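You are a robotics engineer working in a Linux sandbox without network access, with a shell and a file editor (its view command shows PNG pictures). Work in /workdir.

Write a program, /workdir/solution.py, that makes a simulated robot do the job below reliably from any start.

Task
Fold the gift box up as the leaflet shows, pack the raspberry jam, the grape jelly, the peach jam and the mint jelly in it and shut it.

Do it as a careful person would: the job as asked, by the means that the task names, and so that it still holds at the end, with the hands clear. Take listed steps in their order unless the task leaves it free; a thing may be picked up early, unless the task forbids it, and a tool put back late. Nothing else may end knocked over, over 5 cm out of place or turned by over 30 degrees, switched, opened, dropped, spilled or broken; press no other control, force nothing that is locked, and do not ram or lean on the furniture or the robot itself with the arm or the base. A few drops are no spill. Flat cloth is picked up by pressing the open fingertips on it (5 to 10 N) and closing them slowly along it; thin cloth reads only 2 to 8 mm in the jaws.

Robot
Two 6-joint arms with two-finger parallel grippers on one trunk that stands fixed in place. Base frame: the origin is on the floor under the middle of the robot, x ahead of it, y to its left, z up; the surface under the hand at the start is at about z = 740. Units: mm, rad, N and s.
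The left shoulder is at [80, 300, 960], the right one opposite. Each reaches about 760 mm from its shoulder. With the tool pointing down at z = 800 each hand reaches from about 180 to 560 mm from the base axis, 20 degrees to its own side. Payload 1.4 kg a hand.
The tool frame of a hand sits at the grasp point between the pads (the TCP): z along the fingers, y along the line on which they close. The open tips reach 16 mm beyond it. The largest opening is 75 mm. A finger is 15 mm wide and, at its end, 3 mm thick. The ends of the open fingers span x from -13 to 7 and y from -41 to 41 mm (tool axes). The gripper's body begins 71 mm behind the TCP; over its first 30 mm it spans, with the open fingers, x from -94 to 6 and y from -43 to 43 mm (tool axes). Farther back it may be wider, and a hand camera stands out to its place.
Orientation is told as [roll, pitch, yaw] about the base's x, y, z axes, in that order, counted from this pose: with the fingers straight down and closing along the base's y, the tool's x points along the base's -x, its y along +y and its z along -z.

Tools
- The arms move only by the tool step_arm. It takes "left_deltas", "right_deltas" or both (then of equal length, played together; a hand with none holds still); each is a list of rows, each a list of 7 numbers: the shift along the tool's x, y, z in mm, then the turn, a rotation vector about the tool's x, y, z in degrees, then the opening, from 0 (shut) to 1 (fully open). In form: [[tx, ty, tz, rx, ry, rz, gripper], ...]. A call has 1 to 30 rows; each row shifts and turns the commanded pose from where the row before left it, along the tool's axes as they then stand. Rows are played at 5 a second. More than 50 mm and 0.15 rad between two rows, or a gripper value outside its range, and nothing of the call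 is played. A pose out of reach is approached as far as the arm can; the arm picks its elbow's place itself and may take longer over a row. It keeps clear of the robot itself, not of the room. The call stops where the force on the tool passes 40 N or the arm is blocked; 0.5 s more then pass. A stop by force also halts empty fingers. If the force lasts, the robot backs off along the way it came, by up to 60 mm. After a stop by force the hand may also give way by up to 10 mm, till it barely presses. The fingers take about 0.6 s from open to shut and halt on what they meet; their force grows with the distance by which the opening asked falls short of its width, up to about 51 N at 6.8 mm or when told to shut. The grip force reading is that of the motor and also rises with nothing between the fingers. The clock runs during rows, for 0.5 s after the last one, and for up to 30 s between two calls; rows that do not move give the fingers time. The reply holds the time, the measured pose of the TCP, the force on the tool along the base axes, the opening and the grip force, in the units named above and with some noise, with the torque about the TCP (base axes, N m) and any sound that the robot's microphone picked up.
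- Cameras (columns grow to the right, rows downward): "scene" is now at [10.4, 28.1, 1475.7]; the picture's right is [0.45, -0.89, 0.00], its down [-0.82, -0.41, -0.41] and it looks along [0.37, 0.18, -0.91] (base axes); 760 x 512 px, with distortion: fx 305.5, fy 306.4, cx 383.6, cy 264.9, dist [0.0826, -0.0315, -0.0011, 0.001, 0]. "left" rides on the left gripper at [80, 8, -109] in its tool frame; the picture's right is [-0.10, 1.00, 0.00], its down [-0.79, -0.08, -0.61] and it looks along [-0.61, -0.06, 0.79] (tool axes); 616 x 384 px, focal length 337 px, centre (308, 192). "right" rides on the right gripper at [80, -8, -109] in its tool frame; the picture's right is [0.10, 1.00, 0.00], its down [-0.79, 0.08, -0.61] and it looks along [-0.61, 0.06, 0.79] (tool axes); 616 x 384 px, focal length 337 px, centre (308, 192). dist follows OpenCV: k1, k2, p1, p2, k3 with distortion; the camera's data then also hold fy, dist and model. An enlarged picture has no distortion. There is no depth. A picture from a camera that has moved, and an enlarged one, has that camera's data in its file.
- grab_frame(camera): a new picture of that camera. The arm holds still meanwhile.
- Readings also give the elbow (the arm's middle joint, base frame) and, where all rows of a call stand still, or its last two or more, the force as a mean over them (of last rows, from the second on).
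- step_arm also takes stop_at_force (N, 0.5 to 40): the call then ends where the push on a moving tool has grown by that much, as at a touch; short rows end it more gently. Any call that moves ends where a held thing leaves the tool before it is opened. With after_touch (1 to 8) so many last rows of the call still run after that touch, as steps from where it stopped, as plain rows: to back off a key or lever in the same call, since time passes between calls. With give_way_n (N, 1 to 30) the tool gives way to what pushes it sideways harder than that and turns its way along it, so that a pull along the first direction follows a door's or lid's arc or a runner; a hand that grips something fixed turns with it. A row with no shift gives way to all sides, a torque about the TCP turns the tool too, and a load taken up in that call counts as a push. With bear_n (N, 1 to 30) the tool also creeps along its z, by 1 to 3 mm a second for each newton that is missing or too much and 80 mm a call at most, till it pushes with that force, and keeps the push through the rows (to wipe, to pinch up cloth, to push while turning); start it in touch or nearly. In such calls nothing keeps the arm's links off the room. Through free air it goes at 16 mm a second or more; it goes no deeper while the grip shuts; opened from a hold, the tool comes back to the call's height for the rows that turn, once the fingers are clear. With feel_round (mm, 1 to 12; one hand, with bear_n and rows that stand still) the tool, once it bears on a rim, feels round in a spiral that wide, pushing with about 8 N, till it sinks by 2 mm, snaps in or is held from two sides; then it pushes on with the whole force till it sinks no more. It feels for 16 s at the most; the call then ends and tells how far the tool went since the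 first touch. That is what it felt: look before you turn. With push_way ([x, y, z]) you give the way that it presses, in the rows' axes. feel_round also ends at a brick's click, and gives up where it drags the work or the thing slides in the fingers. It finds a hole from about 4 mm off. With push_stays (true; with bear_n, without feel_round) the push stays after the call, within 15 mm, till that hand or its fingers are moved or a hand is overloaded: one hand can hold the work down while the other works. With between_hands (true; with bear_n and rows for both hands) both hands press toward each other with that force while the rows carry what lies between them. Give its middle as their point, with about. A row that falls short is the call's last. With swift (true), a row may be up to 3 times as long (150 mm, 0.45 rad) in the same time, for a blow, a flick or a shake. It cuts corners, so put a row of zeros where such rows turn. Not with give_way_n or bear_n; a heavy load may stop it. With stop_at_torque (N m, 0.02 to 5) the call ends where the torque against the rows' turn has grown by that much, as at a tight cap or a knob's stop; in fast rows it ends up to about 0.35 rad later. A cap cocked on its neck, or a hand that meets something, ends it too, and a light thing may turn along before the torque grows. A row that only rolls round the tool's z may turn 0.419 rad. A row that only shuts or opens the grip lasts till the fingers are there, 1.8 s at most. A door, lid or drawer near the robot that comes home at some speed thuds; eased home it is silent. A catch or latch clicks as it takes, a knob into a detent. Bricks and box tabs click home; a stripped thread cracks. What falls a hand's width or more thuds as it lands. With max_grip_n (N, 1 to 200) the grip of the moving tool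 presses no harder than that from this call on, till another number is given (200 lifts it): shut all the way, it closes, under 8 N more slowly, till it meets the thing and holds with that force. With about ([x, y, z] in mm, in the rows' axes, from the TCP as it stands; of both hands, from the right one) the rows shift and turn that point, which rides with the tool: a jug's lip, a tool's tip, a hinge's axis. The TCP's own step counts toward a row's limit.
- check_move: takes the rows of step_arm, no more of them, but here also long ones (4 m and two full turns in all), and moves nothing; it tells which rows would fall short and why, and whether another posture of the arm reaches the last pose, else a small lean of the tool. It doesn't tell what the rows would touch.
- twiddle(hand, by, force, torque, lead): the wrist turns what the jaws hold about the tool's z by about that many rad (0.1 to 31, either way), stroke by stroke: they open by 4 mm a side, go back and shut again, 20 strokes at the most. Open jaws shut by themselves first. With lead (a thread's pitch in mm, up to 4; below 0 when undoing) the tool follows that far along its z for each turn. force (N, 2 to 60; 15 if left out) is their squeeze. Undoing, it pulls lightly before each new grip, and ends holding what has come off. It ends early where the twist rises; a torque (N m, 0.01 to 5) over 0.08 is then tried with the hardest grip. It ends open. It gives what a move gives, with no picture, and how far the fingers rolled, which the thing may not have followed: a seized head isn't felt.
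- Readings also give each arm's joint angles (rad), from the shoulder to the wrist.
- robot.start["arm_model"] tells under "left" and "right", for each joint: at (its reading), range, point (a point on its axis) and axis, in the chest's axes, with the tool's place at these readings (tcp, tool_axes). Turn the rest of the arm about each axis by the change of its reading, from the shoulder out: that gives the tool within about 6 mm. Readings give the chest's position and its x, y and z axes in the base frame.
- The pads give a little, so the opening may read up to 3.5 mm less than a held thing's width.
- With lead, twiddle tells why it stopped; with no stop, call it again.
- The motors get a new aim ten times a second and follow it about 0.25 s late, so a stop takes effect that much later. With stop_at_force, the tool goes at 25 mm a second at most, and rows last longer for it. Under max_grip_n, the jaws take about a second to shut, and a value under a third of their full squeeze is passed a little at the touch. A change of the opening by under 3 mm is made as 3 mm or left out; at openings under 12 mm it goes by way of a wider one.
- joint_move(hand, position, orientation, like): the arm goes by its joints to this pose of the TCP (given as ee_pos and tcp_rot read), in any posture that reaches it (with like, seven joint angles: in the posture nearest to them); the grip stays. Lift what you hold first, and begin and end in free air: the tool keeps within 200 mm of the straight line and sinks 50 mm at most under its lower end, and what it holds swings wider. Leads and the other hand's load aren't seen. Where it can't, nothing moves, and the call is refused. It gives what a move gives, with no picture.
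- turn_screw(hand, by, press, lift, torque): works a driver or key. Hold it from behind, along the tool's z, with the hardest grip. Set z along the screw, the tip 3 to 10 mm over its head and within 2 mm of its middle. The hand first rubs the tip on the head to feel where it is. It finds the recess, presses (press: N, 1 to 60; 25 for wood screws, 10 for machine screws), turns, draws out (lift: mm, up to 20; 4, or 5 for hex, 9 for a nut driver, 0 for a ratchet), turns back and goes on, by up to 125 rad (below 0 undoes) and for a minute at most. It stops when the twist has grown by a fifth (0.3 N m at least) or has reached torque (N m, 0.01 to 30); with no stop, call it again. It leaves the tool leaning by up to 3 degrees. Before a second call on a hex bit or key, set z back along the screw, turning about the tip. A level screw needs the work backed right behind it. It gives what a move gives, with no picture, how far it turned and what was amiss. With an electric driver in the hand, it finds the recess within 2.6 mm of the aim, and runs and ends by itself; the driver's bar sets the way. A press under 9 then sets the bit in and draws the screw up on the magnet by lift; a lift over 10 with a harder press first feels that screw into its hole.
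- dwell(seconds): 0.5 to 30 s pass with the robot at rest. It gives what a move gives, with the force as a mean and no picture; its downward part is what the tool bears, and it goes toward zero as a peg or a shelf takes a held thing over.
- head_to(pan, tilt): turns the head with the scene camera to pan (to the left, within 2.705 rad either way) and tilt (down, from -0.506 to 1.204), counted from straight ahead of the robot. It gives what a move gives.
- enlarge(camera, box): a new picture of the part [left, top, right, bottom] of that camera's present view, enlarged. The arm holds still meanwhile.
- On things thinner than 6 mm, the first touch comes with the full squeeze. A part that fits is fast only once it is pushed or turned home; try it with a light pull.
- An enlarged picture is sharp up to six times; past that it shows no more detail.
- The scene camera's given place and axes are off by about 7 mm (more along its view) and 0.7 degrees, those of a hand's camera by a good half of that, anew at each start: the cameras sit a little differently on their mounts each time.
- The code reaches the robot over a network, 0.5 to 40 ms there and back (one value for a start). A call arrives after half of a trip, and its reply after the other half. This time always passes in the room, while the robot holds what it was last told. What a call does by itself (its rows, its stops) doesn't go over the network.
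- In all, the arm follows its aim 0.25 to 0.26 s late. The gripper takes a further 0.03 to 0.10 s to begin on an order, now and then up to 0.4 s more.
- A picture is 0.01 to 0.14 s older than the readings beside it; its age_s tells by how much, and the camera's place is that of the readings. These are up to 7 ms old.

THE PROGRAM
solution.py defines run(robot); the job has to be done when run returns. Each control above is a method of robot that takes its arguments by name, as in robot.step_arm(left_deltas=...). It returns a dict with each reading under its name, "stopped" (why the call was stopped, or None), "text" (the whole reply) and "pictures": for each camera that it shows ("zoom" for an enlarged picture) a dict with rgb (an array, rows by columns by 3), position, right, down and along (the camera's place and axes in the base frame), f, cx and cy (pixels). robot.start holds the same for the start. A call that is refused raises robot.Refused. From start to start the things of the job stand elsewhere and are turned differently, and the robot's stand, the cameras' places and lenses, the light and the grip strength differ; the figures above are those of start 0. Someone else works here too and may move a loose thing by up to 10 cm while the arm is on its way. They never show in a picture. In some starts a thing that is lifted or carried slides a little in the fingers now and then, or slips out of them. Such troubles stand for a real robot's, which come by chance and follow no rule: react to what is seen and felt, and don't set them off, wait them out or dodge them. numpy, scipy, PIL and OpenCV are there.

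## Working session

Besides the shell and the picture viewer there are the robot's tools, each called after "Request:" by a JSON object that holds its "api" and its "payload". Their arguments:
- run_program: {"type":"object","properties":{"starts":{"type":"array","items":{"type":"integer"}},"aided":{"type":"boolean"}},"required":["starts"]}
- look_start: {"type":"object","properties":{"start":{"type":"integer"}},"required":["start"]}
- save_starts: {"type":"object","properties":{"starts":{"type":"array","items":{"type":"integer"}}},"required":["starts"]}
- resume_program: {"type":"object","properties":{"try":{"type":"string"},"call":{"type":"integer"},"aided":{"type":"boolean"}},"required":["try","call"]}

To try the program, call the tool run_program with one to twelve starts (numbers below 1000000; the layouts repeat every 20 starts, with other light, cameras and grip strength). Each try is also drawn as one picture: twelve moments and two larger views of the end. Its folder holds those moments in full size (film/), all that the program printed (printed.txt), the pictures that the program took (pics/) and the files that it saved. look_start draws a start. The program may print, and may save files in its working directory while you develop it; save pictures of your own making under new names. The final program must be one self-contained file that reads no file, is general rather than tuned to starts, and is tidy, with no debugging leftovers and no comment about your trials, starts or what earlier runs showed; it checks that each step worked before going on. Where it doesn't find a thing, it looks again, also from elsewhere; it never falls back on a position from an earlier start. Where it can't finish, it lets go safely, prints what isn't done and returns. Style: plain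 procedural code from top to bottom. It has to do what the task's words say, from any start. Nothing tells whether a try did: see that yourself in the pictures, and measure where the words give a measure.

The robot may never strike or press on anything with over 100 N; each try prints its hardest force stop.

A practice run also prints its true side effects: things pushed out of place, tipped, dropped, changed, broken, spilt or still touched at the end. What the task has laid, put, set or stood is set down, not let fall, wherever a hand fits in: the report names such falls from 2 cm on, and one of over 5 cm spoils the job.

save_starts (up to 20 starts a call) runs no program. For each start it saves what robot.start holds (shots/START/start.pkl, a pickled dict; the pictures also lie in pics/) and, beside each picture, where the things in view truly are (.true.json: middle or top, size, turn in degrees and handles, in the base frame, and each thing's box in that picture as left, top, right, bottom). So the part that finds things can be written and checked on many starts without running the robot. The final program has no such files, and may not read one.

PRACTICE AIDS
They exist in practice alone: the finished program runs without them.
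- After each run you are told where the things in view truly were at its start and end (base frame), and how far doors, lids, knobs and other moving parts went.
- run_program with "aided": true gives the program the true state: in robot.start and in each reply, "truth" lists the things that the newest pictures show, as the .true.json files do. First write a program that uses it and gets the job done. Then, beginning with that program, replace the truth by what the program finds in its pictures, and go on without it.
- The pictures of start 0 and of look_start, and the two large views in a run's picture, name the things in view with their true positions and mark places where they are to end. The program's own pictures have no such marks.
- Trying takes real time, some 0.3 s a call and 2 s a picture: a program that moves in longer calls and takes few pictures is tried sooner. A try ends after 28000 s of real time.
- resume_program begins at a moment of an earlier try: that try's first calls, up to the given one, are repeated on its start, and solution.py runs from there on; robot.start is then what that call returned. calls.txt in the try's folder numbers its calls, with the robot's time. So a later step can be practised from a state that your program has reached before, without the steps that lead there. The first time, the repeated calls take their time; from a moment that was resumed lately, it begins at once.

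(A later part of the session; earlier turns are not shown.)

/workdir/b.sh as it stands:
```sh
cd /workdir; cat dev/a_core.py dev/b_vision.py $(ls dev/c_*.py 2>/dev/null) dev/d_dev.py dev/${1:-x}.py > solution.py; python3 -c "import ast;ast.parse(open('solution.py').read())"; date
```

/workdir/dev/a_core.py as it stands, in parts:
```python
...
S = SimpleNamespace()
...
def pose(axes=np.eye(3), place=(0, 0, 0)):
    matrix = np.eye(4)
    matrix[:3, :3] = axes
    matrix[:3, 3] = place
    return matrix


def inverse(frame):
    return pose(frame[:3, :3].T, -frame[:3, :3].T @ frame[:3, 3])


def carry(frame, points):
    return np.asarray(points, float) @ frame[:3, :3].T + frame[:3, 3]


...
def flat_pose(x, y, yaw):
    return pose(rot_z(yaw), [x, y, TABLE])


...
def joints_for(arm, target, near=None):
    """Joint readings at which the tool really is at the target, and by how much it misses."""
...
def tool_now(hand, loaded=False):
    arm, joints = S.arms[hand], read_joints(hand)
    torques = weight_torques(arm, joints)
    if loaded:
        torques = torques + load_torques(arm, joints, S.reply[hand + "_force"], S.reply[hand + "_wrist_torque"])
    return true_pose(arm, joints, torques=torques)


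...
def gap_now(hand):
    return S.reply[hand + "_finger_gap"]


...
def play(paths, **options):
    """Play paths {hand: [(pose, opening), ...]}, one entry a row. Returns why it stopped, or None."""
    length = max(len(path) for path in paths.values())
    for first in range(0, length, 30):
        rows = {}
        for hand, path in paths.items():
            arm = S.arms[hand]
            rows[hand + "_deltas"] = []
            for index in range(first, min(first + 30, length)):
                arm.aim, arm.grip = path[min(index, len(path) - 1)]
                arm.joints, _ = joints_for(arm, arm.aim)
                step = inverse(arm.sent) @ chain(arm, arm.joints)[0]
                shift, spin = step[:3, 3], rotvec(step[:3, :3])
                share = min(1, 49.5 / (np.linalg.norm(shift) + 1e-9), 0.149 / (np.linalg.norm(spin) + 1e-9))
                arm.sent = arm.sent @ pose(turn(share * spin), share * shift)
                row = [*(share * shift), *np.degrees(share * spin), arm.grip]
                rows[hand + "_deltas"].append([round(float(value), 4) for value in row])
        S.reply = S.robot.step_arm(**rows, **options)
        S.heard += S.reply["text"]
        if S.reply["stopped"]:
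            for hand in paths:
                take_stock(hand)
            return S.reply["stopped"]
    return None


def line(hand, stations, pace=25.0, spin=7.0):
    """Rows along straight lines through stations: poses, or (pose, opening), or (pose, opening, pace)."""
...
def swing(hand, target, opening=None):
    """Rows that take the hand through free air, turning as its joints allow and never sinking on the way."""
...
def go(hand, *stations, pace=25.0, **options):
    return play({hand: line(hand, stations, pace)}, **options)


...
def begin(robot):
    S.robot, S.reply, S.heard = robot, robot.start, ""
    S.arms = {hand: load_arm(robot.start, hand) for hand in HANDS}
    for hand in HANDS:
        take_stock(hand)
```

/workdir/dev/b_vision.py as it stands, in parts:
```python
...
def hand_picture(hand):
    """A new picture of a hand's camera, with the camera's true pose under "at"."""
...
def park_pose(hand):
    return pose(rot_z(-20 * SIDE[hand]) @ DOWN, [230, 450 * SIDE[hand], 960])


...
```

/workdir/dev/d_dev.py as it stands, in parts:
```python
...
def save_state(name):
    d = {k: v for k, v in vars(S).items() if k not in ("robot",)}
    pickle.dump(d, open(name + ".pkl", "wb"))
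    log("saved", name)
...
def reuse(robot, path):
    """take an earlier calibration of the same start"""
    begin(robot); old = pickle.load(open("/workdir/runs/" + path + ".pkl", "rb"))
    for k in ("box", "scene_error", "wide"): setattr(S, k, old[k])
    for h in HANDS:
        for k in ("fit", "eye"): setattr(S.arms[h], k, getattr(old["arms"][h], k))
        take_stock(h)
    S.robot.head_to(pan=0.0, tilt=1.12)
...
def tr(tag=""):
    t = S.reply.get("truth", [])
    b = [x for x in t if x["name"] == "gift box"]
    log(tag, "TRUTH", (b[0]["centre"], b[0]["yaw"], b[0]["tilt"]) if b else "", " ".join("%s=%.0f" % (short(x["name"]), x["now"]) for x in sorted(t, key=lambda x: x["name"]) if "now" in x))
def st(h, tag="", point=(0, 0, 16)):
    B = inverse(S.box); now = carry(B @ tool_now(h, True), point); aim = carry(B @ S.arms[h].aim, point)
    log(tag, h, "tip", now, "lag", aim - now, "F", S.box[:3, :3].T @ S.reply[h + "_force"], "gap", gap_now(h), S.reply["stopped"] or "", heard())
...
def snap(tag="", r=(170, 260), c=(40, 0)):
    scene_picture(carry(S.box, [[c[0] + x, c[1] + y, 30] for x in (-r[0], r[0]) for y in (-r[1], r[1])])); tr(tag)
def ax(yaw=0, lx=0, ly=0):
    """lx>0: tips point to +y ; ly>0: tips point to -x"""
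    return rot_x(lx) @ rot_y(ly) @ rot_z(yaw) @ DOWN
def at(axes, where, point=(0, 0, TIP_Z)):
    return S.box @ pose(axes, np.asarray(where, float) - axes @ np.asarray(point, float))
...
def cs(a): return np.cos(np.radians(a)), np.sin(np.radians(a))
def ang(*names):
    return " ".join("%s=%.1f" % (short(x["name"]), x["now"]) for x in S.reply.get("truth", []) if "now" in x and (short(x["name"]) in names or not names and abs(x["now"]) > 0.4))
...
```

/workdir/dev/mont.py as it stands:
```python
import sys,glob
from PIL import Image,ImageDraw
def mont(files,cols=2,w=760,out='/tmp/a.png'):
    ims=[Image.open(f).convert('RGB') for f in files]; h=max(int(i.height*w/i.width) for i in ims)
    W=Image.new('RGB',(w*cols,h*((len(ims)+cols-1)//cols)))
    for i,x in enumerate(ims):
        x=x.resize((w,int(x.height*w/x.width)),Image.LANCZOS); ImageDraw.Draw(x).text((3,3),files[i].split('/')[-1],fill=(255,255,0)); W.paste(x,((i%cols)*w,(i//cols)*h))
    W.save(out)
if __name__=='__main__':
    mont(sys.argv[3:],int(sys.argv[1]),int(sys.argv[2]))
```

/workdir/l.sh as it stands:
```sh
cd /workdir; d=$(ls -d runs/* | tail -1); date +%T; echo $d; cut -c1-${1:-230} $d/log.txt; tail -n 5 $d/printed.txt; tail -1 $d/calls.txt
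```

View /tmp/a.png

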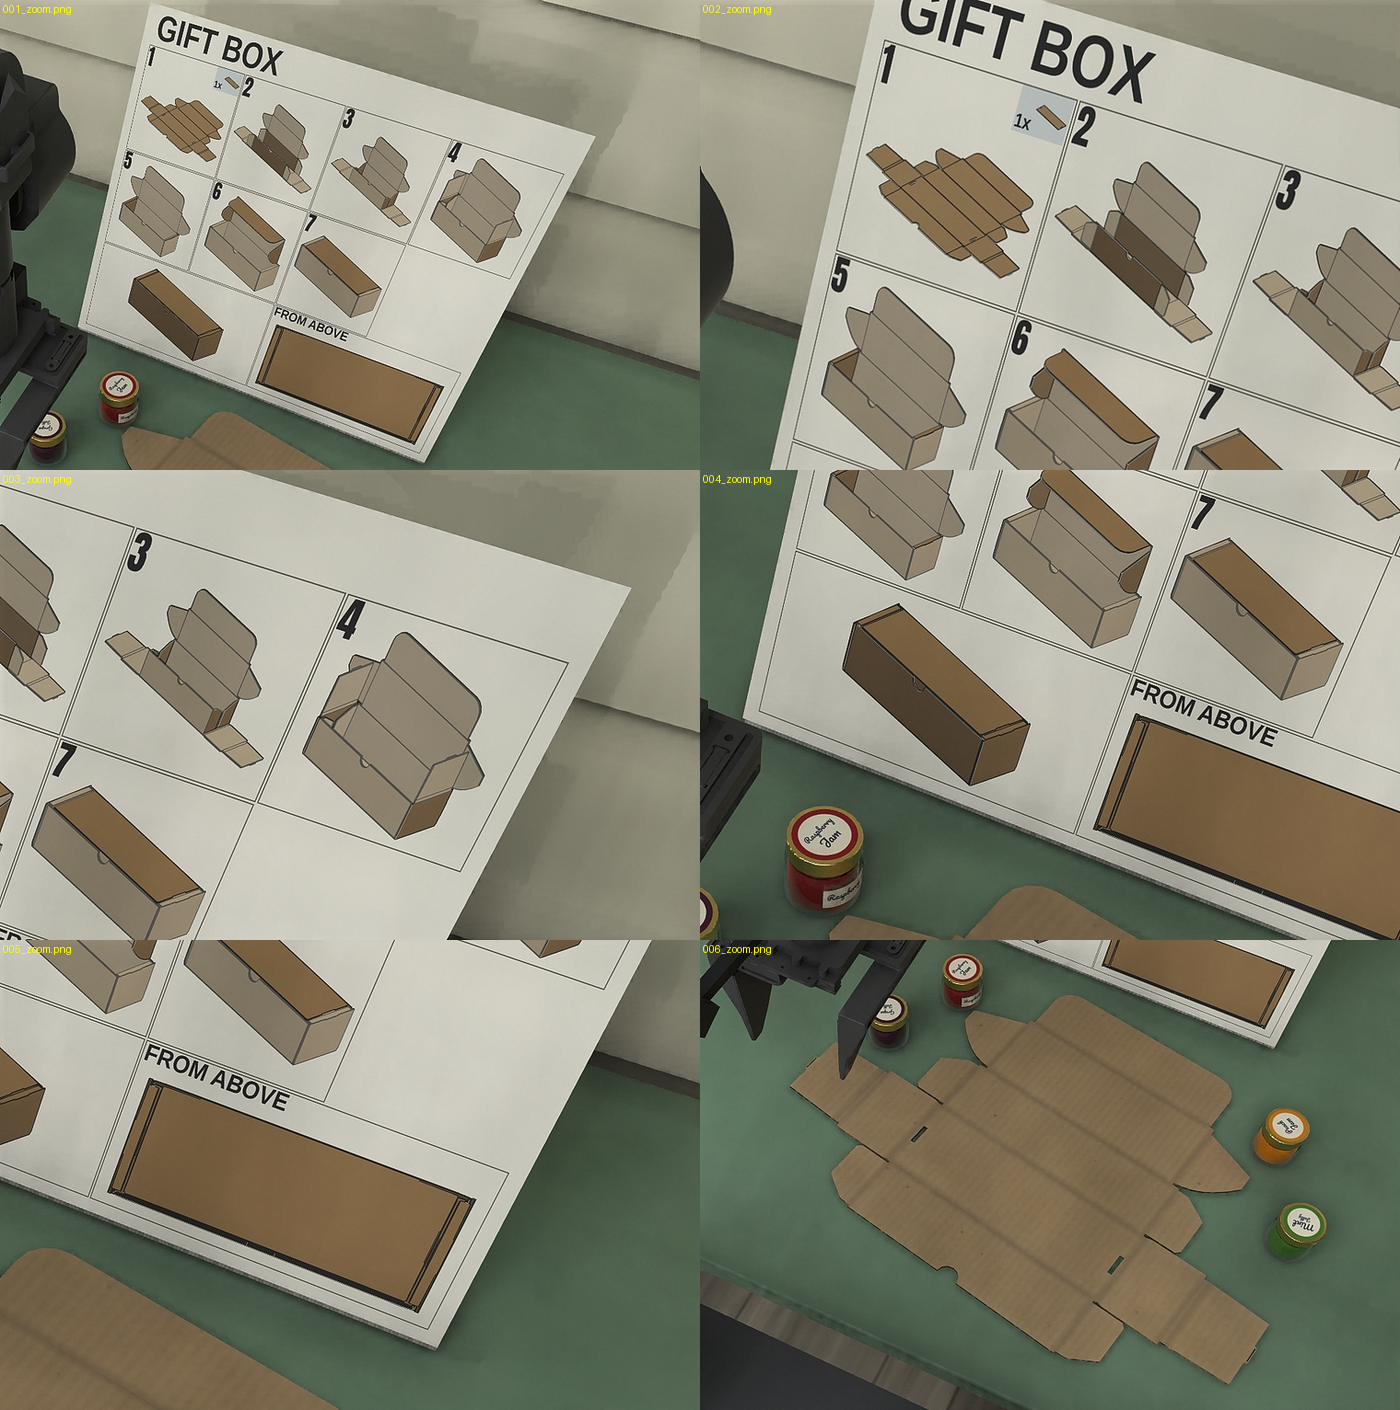

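```bash
cd /workdir; cat > dev/x.py <<'EOF'
def run(robot):
    reuse(robot, "006_start2/cal")
    R = ax(90, 0); L = ax(-90, 0, -10); pt = (0, 0, 16); Y = 22
    play({"right": swing("right", at(R, (40, Y, 40)), 1), "left": swing("left", at(L, (-120, Y, 40)), 0)})
    go("right", at(R, (40, Y, 8)), (at(R, (40, Y, -12)), 1, 4)); st("right")
    hand_picture("left")
    go("left", at(L, (-115, Y, 15)), at(L, (-115, Y, 4)), (at(L, (-115, Y, -1)), 0, 2)); st("left", "touch")
    z0 = carry(inverse(S.box) @ tool_now("left", True), pt)[2]
    go("left", at(L, (-113, Y, z0 + 0.3))); st("left")
    push = 20
    go("left", at(L, (-109 + push, Y, z0 + 0.3)), pace=4); st("left", "push " + ang())
    for a in (2, 4, 7, 12, 20, 30, 40, 50, 60):
        c, s = cs(a)
        go("left", at(L, (-41.5 - 67.5 * c + push * c, Y, z0 + 65 * s)), pace=3); st("left", "%d " % a + ang())
    hand_picture("left"); st("right")
    go("left", at(L, (-125, Y, 50))); st("left", "released " + ang()); robot.dwell(seconds=3); hand_picture("left"); tr()
    save_state("s")
EOF
./b.sh
```

```text
bash: ./b.sh: Permission denied
```

Request:
{"api": "run_program", "payload": {"starts": [2], "aided": true}}

```text
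start 2: the program ran to its end; ended at 36 s after 34 calls; force stops 0; side effects: gift is still touched; picture: runs/011_start2/film.png
truly, at the start (base frame, mm): gift box middle [384.0, -2.0, 741.0], turned -88.0 degrees; raspberry jam middle [479.0, 220.0, 761.0], turned -178.0 degrees; gift box inside top [388.0, -2.0, 743.0], turned -88.0 degrees; grape jelly middle [597.0, 288.0, 761.0], turned 22.0 degrees; peach jam middle [460.0, -335.0, 761.0], turned -1.0 degrees; mint jelly middle [593.0, -352.0, 761.0], turned -43.0 degrees; gift box left outer wall middle [379.0, 154.0, 741.0], turned to -0.0 degrees (shut 90.0, open 0.0); gift box left wall top middle [378.0, 190.0, 741.0], turned to -0.0 degrees (shut 90.0, open 0.0); gift box left front ear middle [308.0, 133.0, 741.0], turned to -0.0 degrees (shut 90.0, open 0.0); gift box left inner wall middle [377.0, 224.0, 741.0], turned to -0.0 degrees (shut 90.0, open 0.0); gift box left back ear middle [452.0, 138.0, 741.0], turned to 0.0 degrees (shut 90.0, open 0.0); gift box right front ear middle [316.0, -142.0, 741.0], turned to -0.0 degrees (shut 90.0, open 0.0); gift box left lid wing middle [525.0, 137.0, 741.0], turned to 0.0 degrees (shut 90.0, open 0.0); gift box front wall middle [310.0, -4.0, 741.0], turned to -0.0 degrees (shut 90.0, open 0.0); gift box right outer wall middle [388.0, -158.0, 741.0], turned to -0.0 degrees (shut 90.0, open 0.0); gift box right wall top middle [389.0, -194.0, 741.0], turned to -0.0 degrees (shut 90.0, open 0.0)
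truly, at the end (base frame, mm): gift box middle [384.0, -2.0, 741.0], turned -88.0 degrees; raspberry jam middle [479.0, 220.0, 761.0], turned -178.0 degrees; gift box inside top [388.0, -2.0, 743.0], turned -88.0 degrees; grape jelly middle [597.0, 288.0, 761.0], turned 22.0 degrees; gift box back wall middle [458.0, 0.0, 741.0], turned to 0.0 degrees (shut 90.0, open 0.0); gift box left inner wall middle [377.0, 224.0, 743.0], turned to 1.0 degrees (shut 90.0, open 0.0); gift box front wall middle [310.0, -5.0, 741.0], turned to 0.0 degrees (shut 90.0, open 0.0); gift box left wall top middle [378.0, 189.0, 742.0], turned to 0.9 degrees (shut 90.0, open 0.0); gift box left outer wall middle [379.0, 154.0, 742.0], turned to 0.3 degrees (shut 90.0, open 0.0); gift box right back ear middle [460.0, -138.0, 741.0], turned to 0.0 degrees (shut 90.0, open 0.0); gift box right outer wall middle [388.0, -158.0, 741.0], turned to 0.0 degrees (shut 90.0, open 0.0); gift box lid middle [530.0, 2.0, 741.0], turned to -0.0 degrees (shut 90.0, open 0.0); gift box left back ear middle [452.0, 137.0, 742.0], turned to 0.0 degrees (shut 90.0, open 0.0); gift box right front ear middle [315.0, -142.0, 741.0], turned to 0.0 degrees (shut 90.0, open 0.0); gift box left front ear middle [308.0, 133.0, 742.0], turned to 0.0 degrees (shut 90.0, open 0.0); gift box right wall top middle [389.0, -194.0, 742.0], turned to -0.0 degrees (shut 90.0, open 0.0)
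truly, parts that move: gift box left outer wall turns from 90 (shut) to 0 (open) degrees: -0 at the start, -0 to 2.5 on the way, 0.3 at the end; gift box left wall top turns from 90 (shut) to 0 (open) degrees: -0 at the start, -0 to 5.6 on the way, 0.9 at the end; gift box left front ear turns from 90 (shut) to 0 (open) degrees: -0 at the start, -0 to -0 on the way, 0 at the end; gift box left inner wall turns from 90 (shut) to 0 (open) degrees: -0 at the start, -0 to 5.4 on the way, 1 at the end; gift box left back ear turns from 90 (shut) to 0 (open) degrees: 0 at the start, 0 to 0 on the way, 0 at the end; gift box right front ear turns from 90 (shut) to 0 (open) degrees: -0 at the start, -0 to -0 on the way, 0 at the end; gift box left lid wing turns from 90 (shut) to 0 (open) degrees: 0 at the start, 0 to 0 on the way, 0 at the end; gift box front wall turns from 90 (shut) to 0 (open) degrees: -0 at the start, -0 to -0 on the way, 0 at the end
```

```bash
cd /workdir; ./l.sh
```

```text
bash: ./l.sh: Permission denied
```

```bash
cd /workdir; chmod +x b.sh l.sh; sh b.sh
```

```text
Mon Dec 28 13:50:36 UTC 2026
```

Request:
{"api": "run_program", "payload": {"starts": [2], "aided": true}}

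```text
start 2: the program ran to its end; ended at 22 s after 20 calls; force stops 0; side effects: none; picture: runs/012_start2/film.png
truly, at the start (base frame, mm): gift box middle [384.0, -2.0, 741.0], turned -88.0 degrees; raspberry jam middle [479.0, 220.0, 761.0], turned -178.0 degrees; gift box inside top [388.0, -2.0, 743.0], turned -88.0 degrees; grape jelly middle [597.0, 288.0, 761.0], turned 22.0 degrees; peach jam middle [460.0, -335.0, 761.0], turned -1.0 degrees; mint jelly middle [593.0, -352.0, 761.0], turned -43.0 degrees; gift box left outer wall middle [379.0, 154.0, 741.0], turned to -0.0 degrees (shut 90.0, open 0.0); gift box left wall top middle [378.0, 190.0, 741.0], turned to -0.0 degrees (shut 90.0, open 0.0); gift box left front ear middle [308.0, 133.0, 741.0], turned to -0.0 degrees (shut 90.0, open 0.0); gift box left inner wall middle [377.0, 224.0, 741.0], turned to -0.0 degrees (shut 90.0, open 0.0); gift box left back ear middle [452.0, 138.0, 741.0], turned to 0.0 degrees (shut 90.0, open 0.0); gift box right front ear middle [316.0, -142.0, 741.0], turned to -0.0 degrees (shut 90.0, open 0.0); gift box left lid wing middle [525.0, 137.0, 741.0], turned to 0.0 degrees (shut 90.0, open 0.0); gift box front wall middle [310.0, -4.0, 741.0], turned to -0.0 degrees (shut 90.0, open 0.0); gift box right outer wall middle [388.0, -158.0, 741.0], turned to -0.0 degrees (shut 90.0, open 0.0); gift box right wall top middle [389.0, -194.0, 741.0], turned to -0.0 degrees (shut 90.0, open 0.0)
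truly, at the end (base frame, mm): gift box middle [384.0, -2.0, 741.0], turned -88.0 degrees; raspberry jam middle [479.0, 220.0, 761.0], turned -178.0 degrees; gift box inside top [388.0, -2.0, 743.0], turned -88.0 degrees; grape jelly middle [597.0, 288.0, 761.0], turned 22.0 degrees; peach jam middle [460.0, -335.0, 761.0], turned -1.0 degrees; mint jelly middle [593.0, -352.0, 761.0], turned -43.0 degrees; gift box left front ear middle [308.0, 133.0, 741.0], turned to -0.0 degrees (shut 90.0, open 0.0); gift box left outer wall middle [379.0, 154.0, 741.0], turned to -0.0 degrees (shut 90.0, open 0.0); gift box right front ear middle [316.0, -142.0, 741.0], turned to -0.0 degrees (shut 90.0, open 0.0); gift box front wall middle [310.0, -4.0, 741.0], turned to -0.0 degrees (shut 90.0, open 0.0); gift box left wall top middle [378.0, 190.0, 741.0], turned to -0.0 degrees (shut 90.0, open 0.0); gift box right outer wall middle [388.0, -158.0, 741.0], turned to -0.0 degrees (shut 90.0, open 0.0); gift box left inner wall middle [377.0, 224.0, 741.0], turned to -0.0 degrees (shut 90.0, open 0.0); gift box right wall top middle [389.0, -194.0, 741.0], turned to -0.0 degrees (shut 90.0, open 0.0); gift box left back ear middle [452.0, 138.0, 741.0], turned to 0.0 degrees (shut 90.0, open 0.0); gift box right back ear middle [460.0, -138.0, 741.0], turned to 0.0 degrees (shut 90.0, open 0.0)
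truly, parts that move: gift box left outer wall turns from 90 (shut) to 0 (open) degrees: -0 at the start, -0 to -0 on the way, -0 at the end; gift box left wall top turns from 90 (shut) to 0 (open) degrees: -0 at the start, -0 to -0 on the way, -0 at the end; gift box left front ear turns from 90 (shut) to 0 (open) degrees: -0 at the start, -0 to -0 on the way, -0 at the end; gift box left inner wall turns from 90 (shut) to 0 (open) degrees: -0 at the start, -0 to -0 on the way, -0 at the end; gift box left back ear turns from 90 (shut) to 0 (open) degrees: 0 at the start, 0 to 0 on the way, 0 at the end; gift box right front ear turns from 90 (shut) to 0 (open) degrees: -0 at the start, -0 to -0 on the way, -0 at the end; gift box left lid wing turns from 90 (shut) to 0 (open) degrees: 0 at the start, 0 to 0 on the way, 0 at the end; gift box front wall turns from 90 (shut) to 0 (open) degrees: -0 at the start, -0 to -0 on the way, -0 at the end
```

```bash
cd /workdir; sh l.sh
```

```text
13:51:28
runs/012_start2
   3.6  right tip [-35.3 -75.5 166.7] lag [  75.3   97.5 -178.7] F [-1.3 -0.9 -0.7] gap 75.00  stops so far: 1 | stopped in row 6 (left hand): the arm was blocked (arm near the other arm); the commanded pose is now the measured on
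   4.4 touch left tip [-51.9 119.8 147.9] lag [ -63.1  -97.8 -148.9] F [-2.3  1.4 -0.3] gap 0.00  left hand out of reach, approached as far as the arm can: row 1 (row 1: the arm would meet the other arm; short by 17.0 mm and 0.105
   6.2  left tip [-46.1 132.6 268.3] lag [ -66.9 -110.6 -120.1] F [ 1.7 -1.2  0.2] gap 0.00  left hand out of reach, approached as far as the arm can: row 6 (row 6: joint 4 at its end (1 is at the shoulder); short by 27.0 mm and 0
   8.0 push  left tip [-35.4 154.9 265.2] lag [ -53.6 -132.9 -117. ] F [-0.1  0.2  0.5] gap 0.00  stops so far: 1
   8.7 2  left tip [-35.7 155.2 268.1] lag [ -53.2 -133.2 -117.9] F [-2.2  0.5 -1.3] gap 0.00  stops so far: 1
   9.4 4  left tip [-35.6 155.5 268.7] lag [ -53.2 -133.5 -116.3] F [-1.4  0.1 -0.8] gap 0.00  stops so far: 1
  10.3 7  left tip [-35.1 155.9 270.8] lag [ -53.5 -133.9 -115. ] F [-0.6 -0.6 -0.5] gap 0.00  stops so far: 1
  11.0 12  left tip [-35.  156.  270.8] lag [ -53.  -134.  -109.4] F [-0.3  0.2 -0.6] gap 0.00  left hand out of reach, approached as far as the arm can: row 1 (row 1: joint 4 at its end (1 is at the shoulder); short by 5.0 mm and
  12.0 20  left tip [-35.2 155.8 273.2] lag [ -50.9 -133.8 -103. ] F [ 1.2 -1.  -0.1] gap 0.00  left hand out of reach, approached as far as the arm can: row 2 (row 2: joint 4 at its end (1 is at the shoulder); short by 4.0 mm and
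  12.9 30  left tip [-36.5 158.5 273.8] lag [ -46.1 -136.5  -93.4] F [-1.5  1.  -1.5] gap 0.00  left hand out of reach, approached as far as the arm can: row 2 (row 2: joint 4 at its end (1 is at the shoulder); short by 4.0 mm and
  13.8 40  left tip [-34.7 159.6 275.6] lag [ -43.2 -137.6  -85.9] F [-0.5 -0.6  1. ] gap 0.00  left hand out of reach, approached as far as the arm can: row 2 (row 2: joint 4 at its end (1 is at the shoulder); short by 4.0 mm and
  14.9 50  left tip [-33.9 162.5 277.9] lag [ -38.1 -140.5  -80.2] F [-0.6 -0.3 -1.1] gap 0.00  left hand out of reach, approached as far as the arm can: row 3 (row 3: joint 4 at its end (1 is at the shoulder); short by 4.0 mm and
  16.3 60  left tip [-31.3 167.6 279.5] lag [ -34.  -145.6  -75.3] F [ 0.5 -0.4 -0.4] gap 0.00  left hand out of reach, approached as far as the arm can: row 4 (row 4: joint 4 at its end (1 is at the shoulder); short by 4.0 mm and
  16.3  right tip [-35.2 -75.4 166.7] lag [  75.2   97.4 -178.7] F [-1.3 -0.9 -0.5] gap 75.00  
  18.0 released  left tip [-54.9 109.2 161.1] lag [ -70.1  -87.2 -111.1] F [0.  0.3 0.8] gap 0.00  left hand out of reach, approached as far as the arm can: row 6 (row 6: the arm would meet the other arm; short by 6.0 mm and 0.0 r
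  18.0  TRUTH ([384.0, -2.0, 741.0], -88.0, 0) FW=-0 LBE=0 LFE=-0 LIW=-0 LOW=-0 LWT=-0 RBE=0 RFE=-0 ROW=-0 RWT=-0
  18.0 saved s
20 21.6 s grab_frame
```

View /workdir/runs/012_start2/film.png

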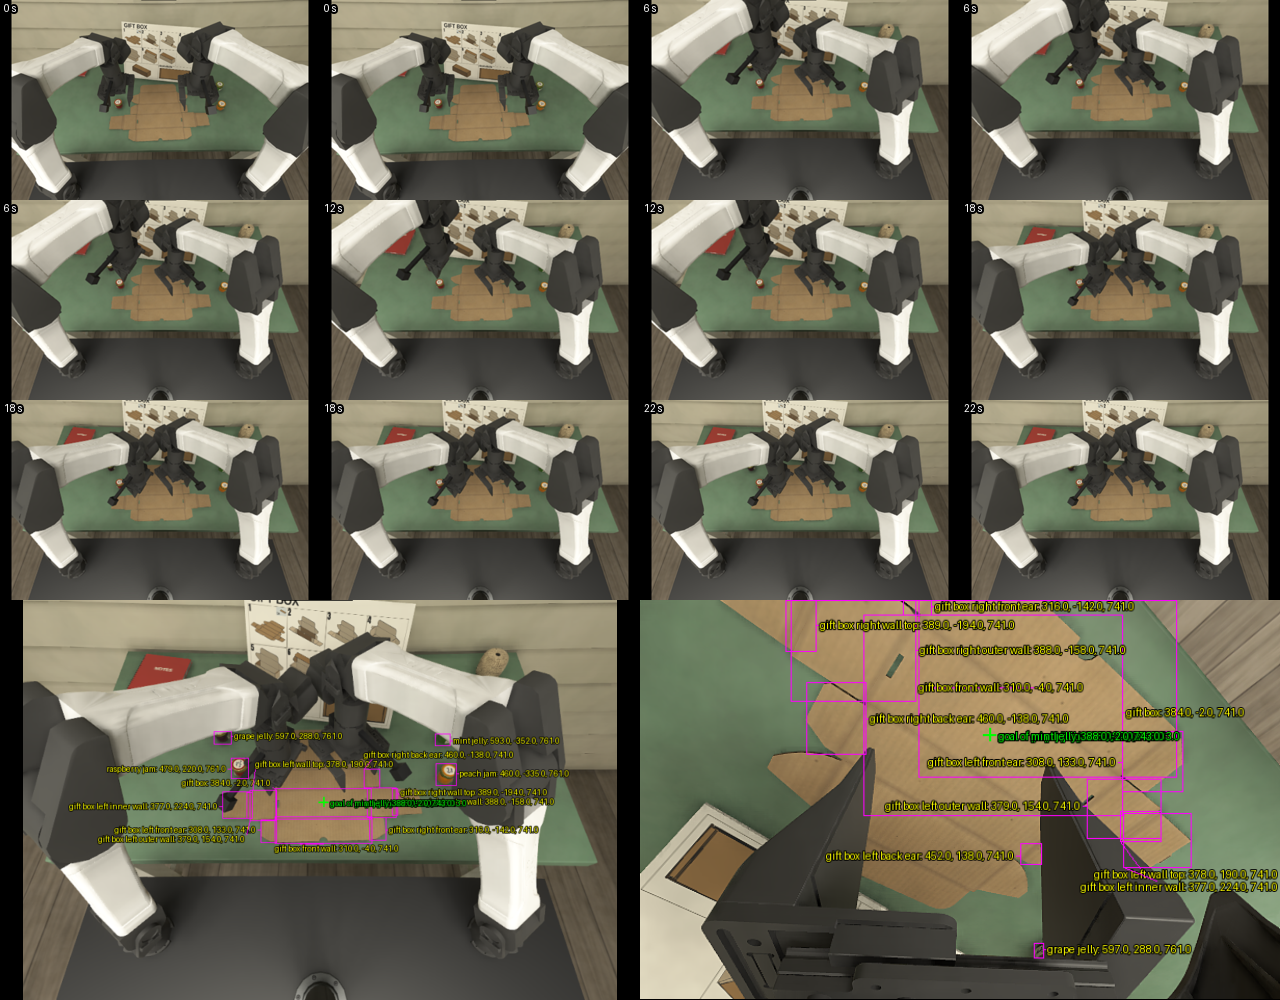

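```bash
cd /workdir; python3 -c "
import pickle,numpy as np
d=pickle.load(open('shots/2/start.pkl','rb'))
m=d['arm_model']['left']
for k,v in m.items(): print(k,v)
print(d.keys())
"
```

```text
at [0.38345, 0.38694, 0.0, 1.47288, 1.2809, 1.57359, 0.38153]
range [[-2.58309, 3.01942], [-1.53589, 2.05949], [0.0, 0.0], [0.03491, 3.05433], [-1.53589, 1.53589], [0.03491, 3.10669], [-2.05949, 2.05949]]
point [[60.0, 300.0, -40.9], [78.5, 292.5, 0.0], [78.5, 292.5, 0.0], [170.9, 255.2, 244.5], [404.6, 161.0, 232.2], [441.3, 146.2, 158.2], [404.7, 161.0, 122.9]]
axis [[0.0, 0.0, -1.0], [0.3741, 0.9274, 0.0], [0.0, 0.0, 0.0], [0.3741, 0.9274, 0.0], [0.3741, 0.9274, 0.0], [0.9274, -0.3741, 0.0009], [-0.0019, -0.0023, 1.0]]
slides [False, False, False, False, False, False, False]
tcp [361.0, 161.4, -8.2]
tool_axes [[-1.0, 0.0019, -0.0019], [0.0019, 1.0, 0.0023], [0.0019, 0.0023, -1.0]]
dict_keys(['stopped', 'text', 't', 'left_ee_pos', 'left_tcp_rot', 'left_force', 'left_wrist_torque', 'left_finger_gap', 'left_grip_force', 'left_joint angles', 'left_elbow', 'right_ee_pos', 'right_tcp_rot', 'right_force', 'right_wrist_torque', 'right_finger_gap', 'right_grip_force', 'right_joint angles', 'right_elbow', 'chest position', 'chest axes', 'head pan, tilt', 'pictures', 'arm_model'])
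```

```bash
cd /workdir; cat > dev/x.py <<'EOF'
def run(robot):
    reuse(robot, "006_start2/cal")
    h = "left"; Y = 40
    play({"right": swing("right", park_pose("right"), 1), h: swing(h, at(ax(-90, 0, -2), (-36, Y, 40), (0, 37.5, 16)), 1)})
    pt = (0, 37.5, 16); L = ax(-90, 0, -2)
    go(h, at(L, (-36, Y, 9), pt), (at(L, (-36, Y, -5), pt), 1, 3)); st(h, "down", pt)
    pt = (0, 35.2, 16)
    go(h, (at(L, (-36, Y, -5), pt), 0), max_grip_n=7); go(h, at(L, (-36, Y, -5), pt), at(L, (-36, Y, -5), pt)); st(h, "grip %s" % S.reply[h + "_grip_force"], pt)
    hand_picture(h)
    for a in (2, 6, 12, 20, 30, 40):
        pt = (0, gap_now(h) / 2, 16)
        T = at(ax(-90, 0, a), (-36, Y, -3), pt)
        play({h: line(h, [T], 5, 2)}); st(h, "%d %s grip %s" % (a, ang(), S.reply[h + "_grip_force"]), pt)
    hand_picture(h); snap()
    go(h, (S.arms[h].aim, 1), max_grip_n=200)
    go(h, S.arms[h].aim @ pose(place=(0, 0, -80))); snap("rel"); robot.dwell(seconds=3); snap("rel")
    save_state("s")
EOF
sh b.sh
```

```text
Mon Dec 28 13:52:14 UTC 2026
```

Request:
{"api": "run_program", "payload": {"starts": [2], "aided": true}}

```text
start 2: the program ran to its end; ended at 28 s after 19 calls; force stops 1, the hardest at 40 N; side effects: gift front is still touched; picture: runs/013_start2/film.png
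truly, at the start (base frame, mm): gift box middle [384.0, -2.0, 741.0], turned -88.0 degrees; raspberry jam middle [479.0, 220.0, 761.0], turned -178.0 degrees; gift box inside top [388.0, -2.0, 743.0], turned -88.0 degrees; grape jelly middle [597.0, 288.0, 761.0], turned 22.0 degrees; peach jam middle [460.0, -335.0, 761.0], turned -1.0 degrees; mint jelly middle [593.0, -352.0, 761.0], turned -43.0 degrees; gift box left outer wall middle [379.0, 154.0, 741.0], turned to -0.0 degrees (shut 90.0, open 0.0); gift box left wall top middle [378.0, 190.0, 741.0], turned to -0.0 degrees (shut 90.0, open 0.0); gift box left front ear middle [308.0, 133.0, 741.0], turned to -0.0 degrees (shut 90.0, open 0.0); gift box left inner wall middle [377.0, 224.0, 741.0], turned to -0.0 degrees (shut 90.0, open 0.0); gift box left back ear middle [452.0, 138.0, 741.0], turned to 0.0 degrees (shut 90.0, open 0.0); gift box right front ear middle [316.0, -142.0, 741.0], turned to -0.0 degrees (shut 90.0, open 0.0); gift box left lid wing middle [525.0, 137.0, 741.0], turned to 0.0 degrees (shut 90.0, open 0.0); gift box front wall middle [310.0, -4.0, 741.0], turned to -0.0 degrees (shut 90.0, open 0.0); gift box right outer wall middle [388.0, -158.0, 741.0], turned to -0.0 degrees (shut 90.0, open 0.0); gift box right wall top middle [389.0, -194.0, 741.0], turned to -0.0 degrees (shut 90.0, open 0.0)
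truly, at the end (base frame, mm): gift box middle [405.0, -11.0, 742.0], turned -88.0 degrees; raspberry jam middle [479.0, 220.0, 761.0], turned -178.0 degrees; gift box inside top [409.0, -11.0, 743.0], turned -88.0 degrees; grape jelly middle [597.0, 288.0, 761.0], turned 22.0 degrees; peach jam middle [460.0, -335.0, 761.0], turned -1.0 degrees; mint jelly middle [593.0, -352.0, 761.0], turned -43.0 degrees; gift box front wall middle [332.0, -14.0, 741.0], turned to 0.0 degrees (shut 90.0, open 0.0); gift box left front ear middle [327.0, 124.0, 742.0], turned to 0.1 degrees (shut 90.0, open 0.0); gift box left outer wall middle [399.0, 145.0, 742.0], turned to 0.1 degrees (shut 90.0, open 0.0); gift box back wall middle [479.0, -8.0, 742.0], turned to -0.0 degrees (shut 90.0, open 0.0); gift box left back ear middle [472.0, 130.0, 742.0], turned to 0.0 degrees (shut 90.0, open 0.0); gift box right front ear middle [339.0, -151.0, 742.0], turned to 0.1 degrees (shut 90.0, open 0.0); gift box left inner wall middle [396.0, 216.0, 742.0], turned to 0.0 degrees (shut 90.0, open 0.0); gift box right outer wall middle [412.0, -167.0, 742.0], turned to 0.2 degrees (shut 90.0, open 0.0); gift box lid middle [552.0, -5.0, 742.0], turned to 0.0 degrees (shut 90.0, open 0.0); gift box right back ear middle [483.0, -145.0, 742.0], turned to 0.0 degrees (shut 90.0, open 0.0)
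truly, parts that move: gift box left outer wall turns from 90 (shut) to 0 (open) degrees: -0 at the start, -0 to 0.1 on the way, 0.1 at the end; gift box left wall top turns from 90 (shut) to 0 (open) degrees: -0 at the start, -0 to -0 on the way, 0 at the end; gift box left front ear turns from 90 (shut) to 0 (open) degrees: -0 at the start, -0 to 0.1 on the way, 0.1 at the end; gift box left inner wall turns from 90 (shut) to 0 (open) degrees: -0 at the start, -0 to -0 on the way, 0 at the end; gift box left back ear turns from 90 (shut) to 0 (open) degrees: 0 at the start, 0 to 0 on the way, 0 at the end; gift box right front ear turns from 90 (shut) to 0 (open) degrees: -0 at the start, -0 to 0.1 on the way, 0.1 at the end; gift box left lid wing turns from 90 (shut) to 0 (open) degrees: 0 at the start, 0 to 0 on the way, 0 at the end; gift box front wall turns from 90 (shut) to 0 (open) degrees: -0 at the start, -0 to 9 on the way, 0 at the end
```

```bash
cd /workdir; sh l.sh
```

```text
13:54:02
runs/013_start2
   6.2 down left tip [-36.7  40.7   2.9] lag [ 0.7 -0.7 -7.9] F [-0.5 -0.3 13.7] gap 74.80  
  13.0 grip 6.5 left tip [-37.4  42.1   2.8] lag [ 1.4 -2.1 -7.8] F [-3.7 -1.1 14.6] gap 68.00  
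  14.0 2 FW=4.6 grip 5.3 left tip [-40.2  43.2   2.8] lag [ 4.2 -3.2 -5.8] F [-4.1  0.5  8.4] gap 68.00  
  15.1 6 FW=9.0 grip 5.2 left tip [-39.4  42.7   3. ] lag [ 3.4 -2.7 -6. ] F [-4.  -0.7  8.2] gap 67.80  
  17.8 12  grip 0.0 left tip [-32.5  42.4   0.2] lag [-3.5 -2.4 -3.2] F [-0.1  1.3  5.1] gap 35.90  
  19.9 20  grip 9.9 left tip [-38.8  42.9  -1.9] lag [ 2.8 -2.9 -1.1] F [-2.   2.2  0. ] gap 0.00  
  21.4 30  grip 9.6 left tip [-43.9  42.3   3.8] lag [ 7.9 -2.3 -6.8] F [-4.5  2.2  4.5] gap 0.00  
  22.5 40  grip 0.0 left tip [-41.   35.7   5.9] lag [ 1.7 -1.4 -1. ] F [-2.5  2.   1.4] gap 0.00 stopped in row 3 (left hand): the force on the tool passed its limit at 40 N (the readings are from after the stop); the commanded p
  22.5  TRUTH ([399.0, -8.0, 742.0], -88.0, 0) BW=-0 FW=0 LBE=0 LFE=0 LIW=0 LOW=0 LWT=0 LID=0 RFE=0 ROW=0
  24.9 rel TRUTH ([405.0, -11.0, 742.0], -88.0, 0) BW=-0 FW=0 LBE=0 LFE=0 LIW=0 LOW=0 LWT=0 LID=0 RFE=0 ROW=0
  24.9 rel TRUTH ([405.0, -11.0, 742.0], -88.0, 0) BW=-0 FW=0 LBE=0 LFE=0 LIW=0 LOW=0 LWT=0 LID=0 RFE=0 ROW=0
  24.9 saved s
19 28.4 s enlarge
```

```bash
cd /workdir; d=runs/013_start2; ls $d/pics $d/film; cat $d/calls.txt; python3 dev/mont.py 3 600 $d/pics/00[1-9]*.png $d/pics/01*.png $d/film/0[6-9]*.png
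```

```text
runs/013_start2/film:
00_0s.png
01_0s.png
02_6s.png
03_6s.png
04_12s.png
05_12s.png
06_18s.png
07_18s.png
08_24s.png
09_24s.png
10_28s.png
11_28s.png

runs/013_start2/pics:
000_left.json
000_left.png
000_right.json
000_right.png
000_scene.json
000_scene.png
008_left.json
008_left.png
016_left.json
016_left.png
017_zoom.json
017_zoom.png
021_zoom.json
021_zoom.png
023_zoom.json
023_zoom.png
1 1.1 s head_to
2 4.3 s step_arm
3 6.2 s step_arm
4 12.1 s step_arm
5 13.0 s step_arm
6 13.0 s grab_frame
7 14.0 s step_arm
8 15.1 s step_arm
9 17.8 s step_arm
10 19.9 s step_arm
11 21.4 s step_arm
12 22.5 s step_arm
13 22.6 s grab_frame
14 22.6 s enlarge
15 24.1 s step_arm
16 24.9 s step_arm
17 24.9 s enlarge
18 28.4 s dwell
19 28.4 s enlarge
```

View /tmp/a.png

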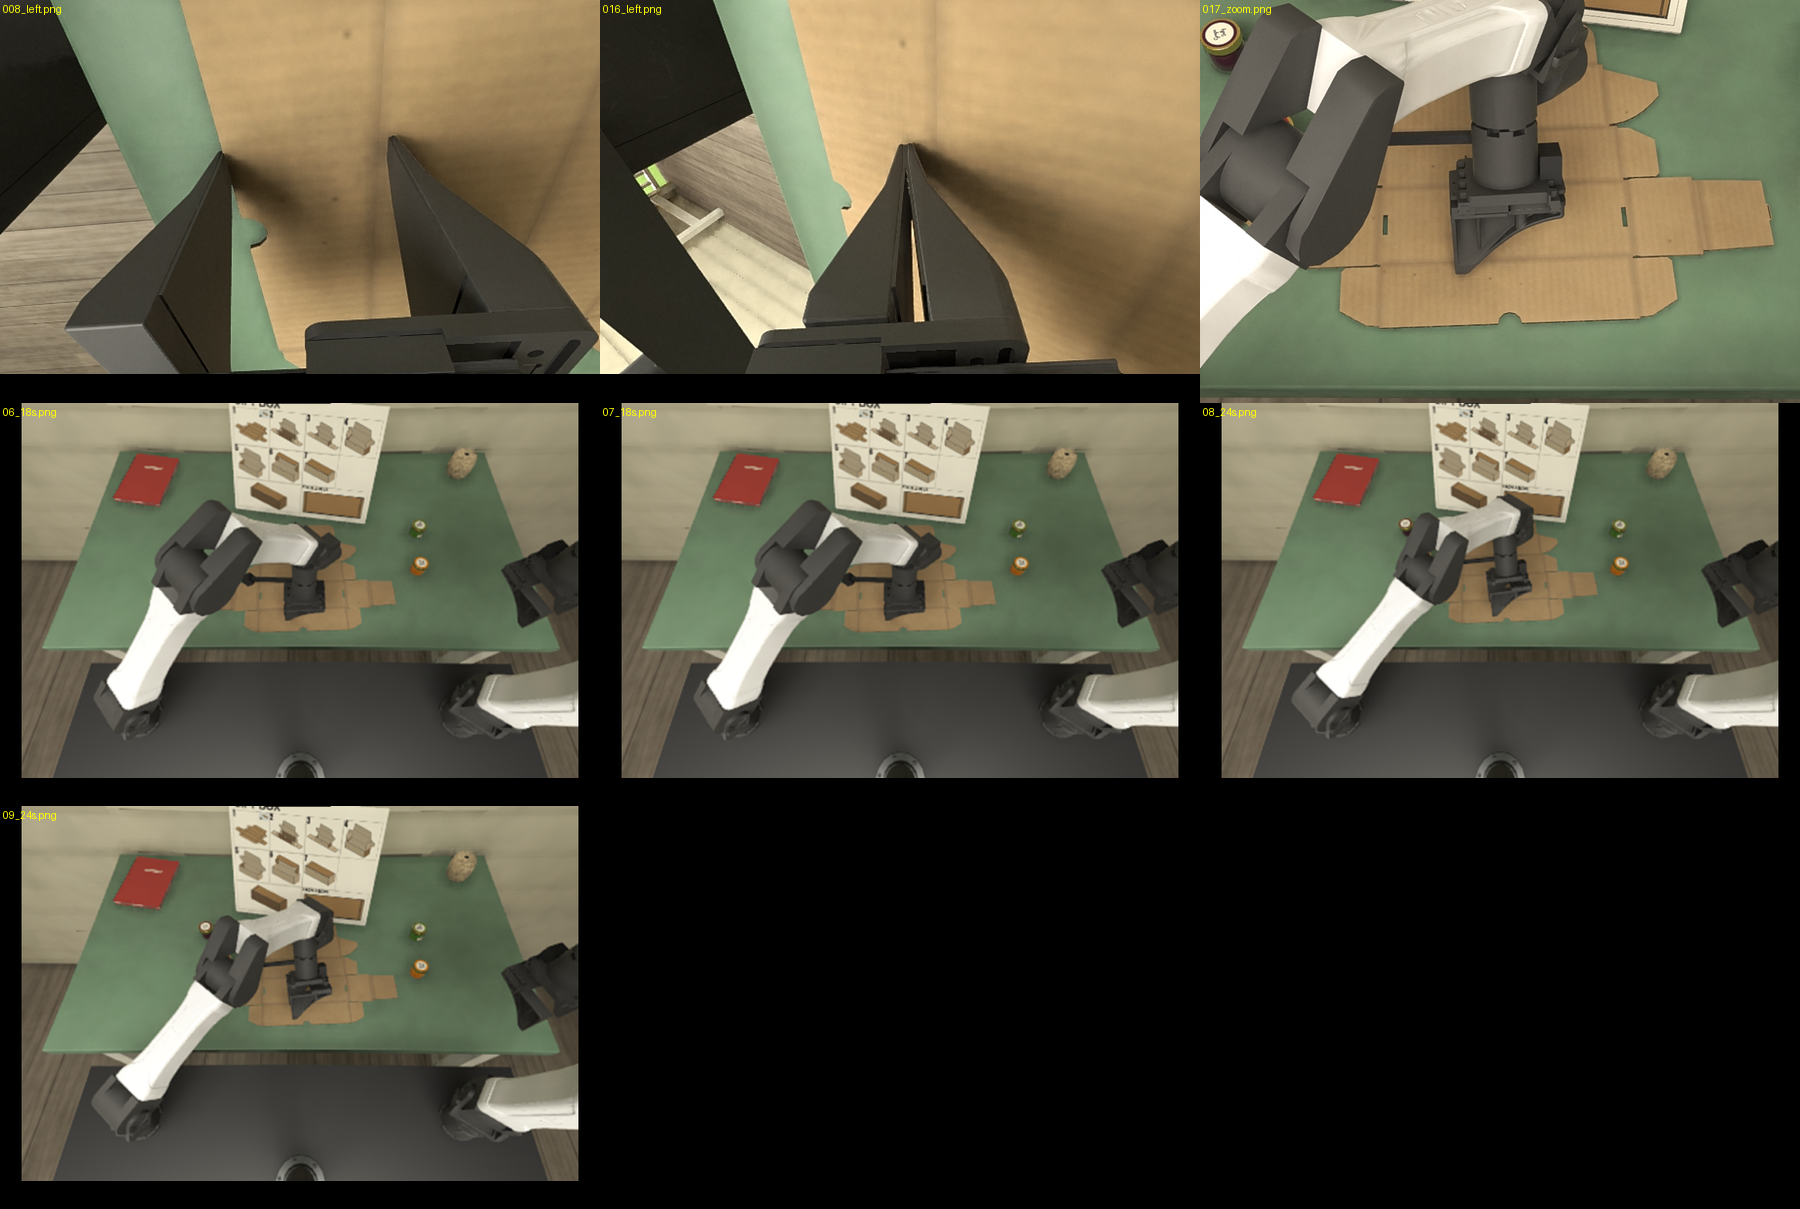

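```bash
cd /workdir; python3 - <<'EOF'
import re
s=open('dev/a_core.py').read()
s=s.replace("""                arm.joints, _ = joints_for(arm, arm.aim)
                step =""","""                arm.joints, miss = joints_for(arm, arm.aim)
                if miss > 2:
                    log("MISS", hand, index, miss, arm.joints)
                step =""")
open('dev/a_core.py','w').write(s)
EOF
cat > dev/off.py <<'EOF'
import pickle, sys, numpy as np
exec(open('/workdir/dev/a_core.py').read()); exec(open('/workdir/dev/b_vision.py').read()); exec(open('/workdir/dev/d_dev.py').read())
class Fake: pass
def offline(start=2, box=(384,-2,0)):
    r=Fake(); r.start=pickle.load(open('/workdir/shots/%d/start.pkl'%start,'rb')); begin(r); S.box=flat_pose(*box)
def log(*a): print(*a)
def reach(h,T):
    arm=S.arms[h]; q,m=joints_for(arm,T,arm.zero*[0,1,1,1,1,0]); q,m=joints_for(arm,T,q); return q,m
EOF
python3 - <<'EOF'
exec(open('/workdir/dev/off.py').read())
for bx in (310,350,384,450):
  offline(2,(bx,0,0))
  for Y in (30,90):
    print(bx,Y,'front pinch tilt',[ (a,round(reach('left',at(ax(-90,0,a),(-36,Y,3),(0,35,16)))[1])) for a in (-40,-30,-20,0,20,30,35,40,50)])
  for yaw in (0,-90,-135,-150):
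    print(bx,'tuck edge yaw',yaw,[ (a,round(reach('left',at(ax(yaw,0,a),(250,70,1)))[1])) for a in (-20,-10,0,10)])
EOF
```

```text
310 30 front pinch tilt [(-40, 0), (-30, 0), (-20, 0), (0, 0), (20, 0), (30, 0), (35, 0), (40, 0), (50, 44)]
310 90 front pinch tilt [(-40, 0), (-30, 0), (-20, 0), (0, 0), (20, 0), (30, 0), (35, 0), (40, 0), (50, 2)]
310 tuck edge yaw 0 [(-20, 0), (-10, 16), (0, 59), (10, 77)]
310 tuck edge yaw -90 [(-20, 0), (-10, 0), (0, 40), (10, 56)]
310 tuck edge yaw -135 [(-20, 0), (-10, 0), (0, 2), (10, 23)]
310 tuck edge yaw -150 [(-20, 7), (-10, 9), (0, 12), (10, 27)]
350 30 front pinch tilt [(-40, 0), (-30, 0), (-20, 0), (0, 0), (20, 0), (30, 0), (35, 0), (40, 10), (50, 111)]
350 90 front pinch tilt [(-40, 0), (-30, 0), (-20, 0), (0, 0), (20, 0), (30, 0), (35, 0), (40, 0), (50, 59)]
350 tuck edge yaw 0 [(-20, 11), (-10, 55), (0, 94), (10, 113)]
350 tuck edge yaw -90 [(-20, 0), (-10, 35), (0, 72), (10, 89)]
350 tuck edge yaw -135 [(-20, 0), (-10, 0), (0, 38), (10, 66)]
350 tuck edge yaw -150 [(-20, 14), (-10, 15), (0, 38), (10, 51)]
384 30 front pinch tilt [(-40, 0), (-30, 0), (-20, 0), (0, 0), (20, 0), (30, 0), (35, 15), (40, 117), (50, 161)]
384 90 front pinch tilt [(-40, 0), (-30, 0), (-20, 0), (0, 0), (20, 0), (30, 0), (35, 0), (40, 13), (50, 124)]
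384 tuck edge yaw 0 [(-20, 45), (-10, 84), (0, 125), (10, 145)]
384 tuck edge yaw -90 [(-20, 27), (-10, 63), (0, 102), (10, 119)]
384 tuck edge yaw -135 [(-20, 0), (-10, 29), (0, 71), (10, 91)]
384 tuck edge yaw -150 [(-20, 18), (-10, 31), (0, 66), (10, 98)]
450 30 front pinch tilt [(-40, 0), (-30, 0), (-20, 0), (0, 0), (20, 0), (30, 99), (35, 107), (40, 116), (50, 113)]
450 90 front pinch tilt [(-40, 0), (-30, 0), (-20, 0), (0, 0), (20, 0), (30, 20), (35, 121), (40, 145), (50, 128)]
450 tuck edge yaw 0 [(-20, 102), (-10, 144), (0, 185), (10, 207)]
450 tuck edge yaw -90 [(-20, 82), (-10, 121), (0, 161), (10, 180)]
450 tuck edge yaw -135 [(-20, 53), (-10, 88), (0, 128), (10, 145)]
450 tuck edge yaw -150 [(-20, 52), (-10, 90), (0, 128), (10, 145)]
```

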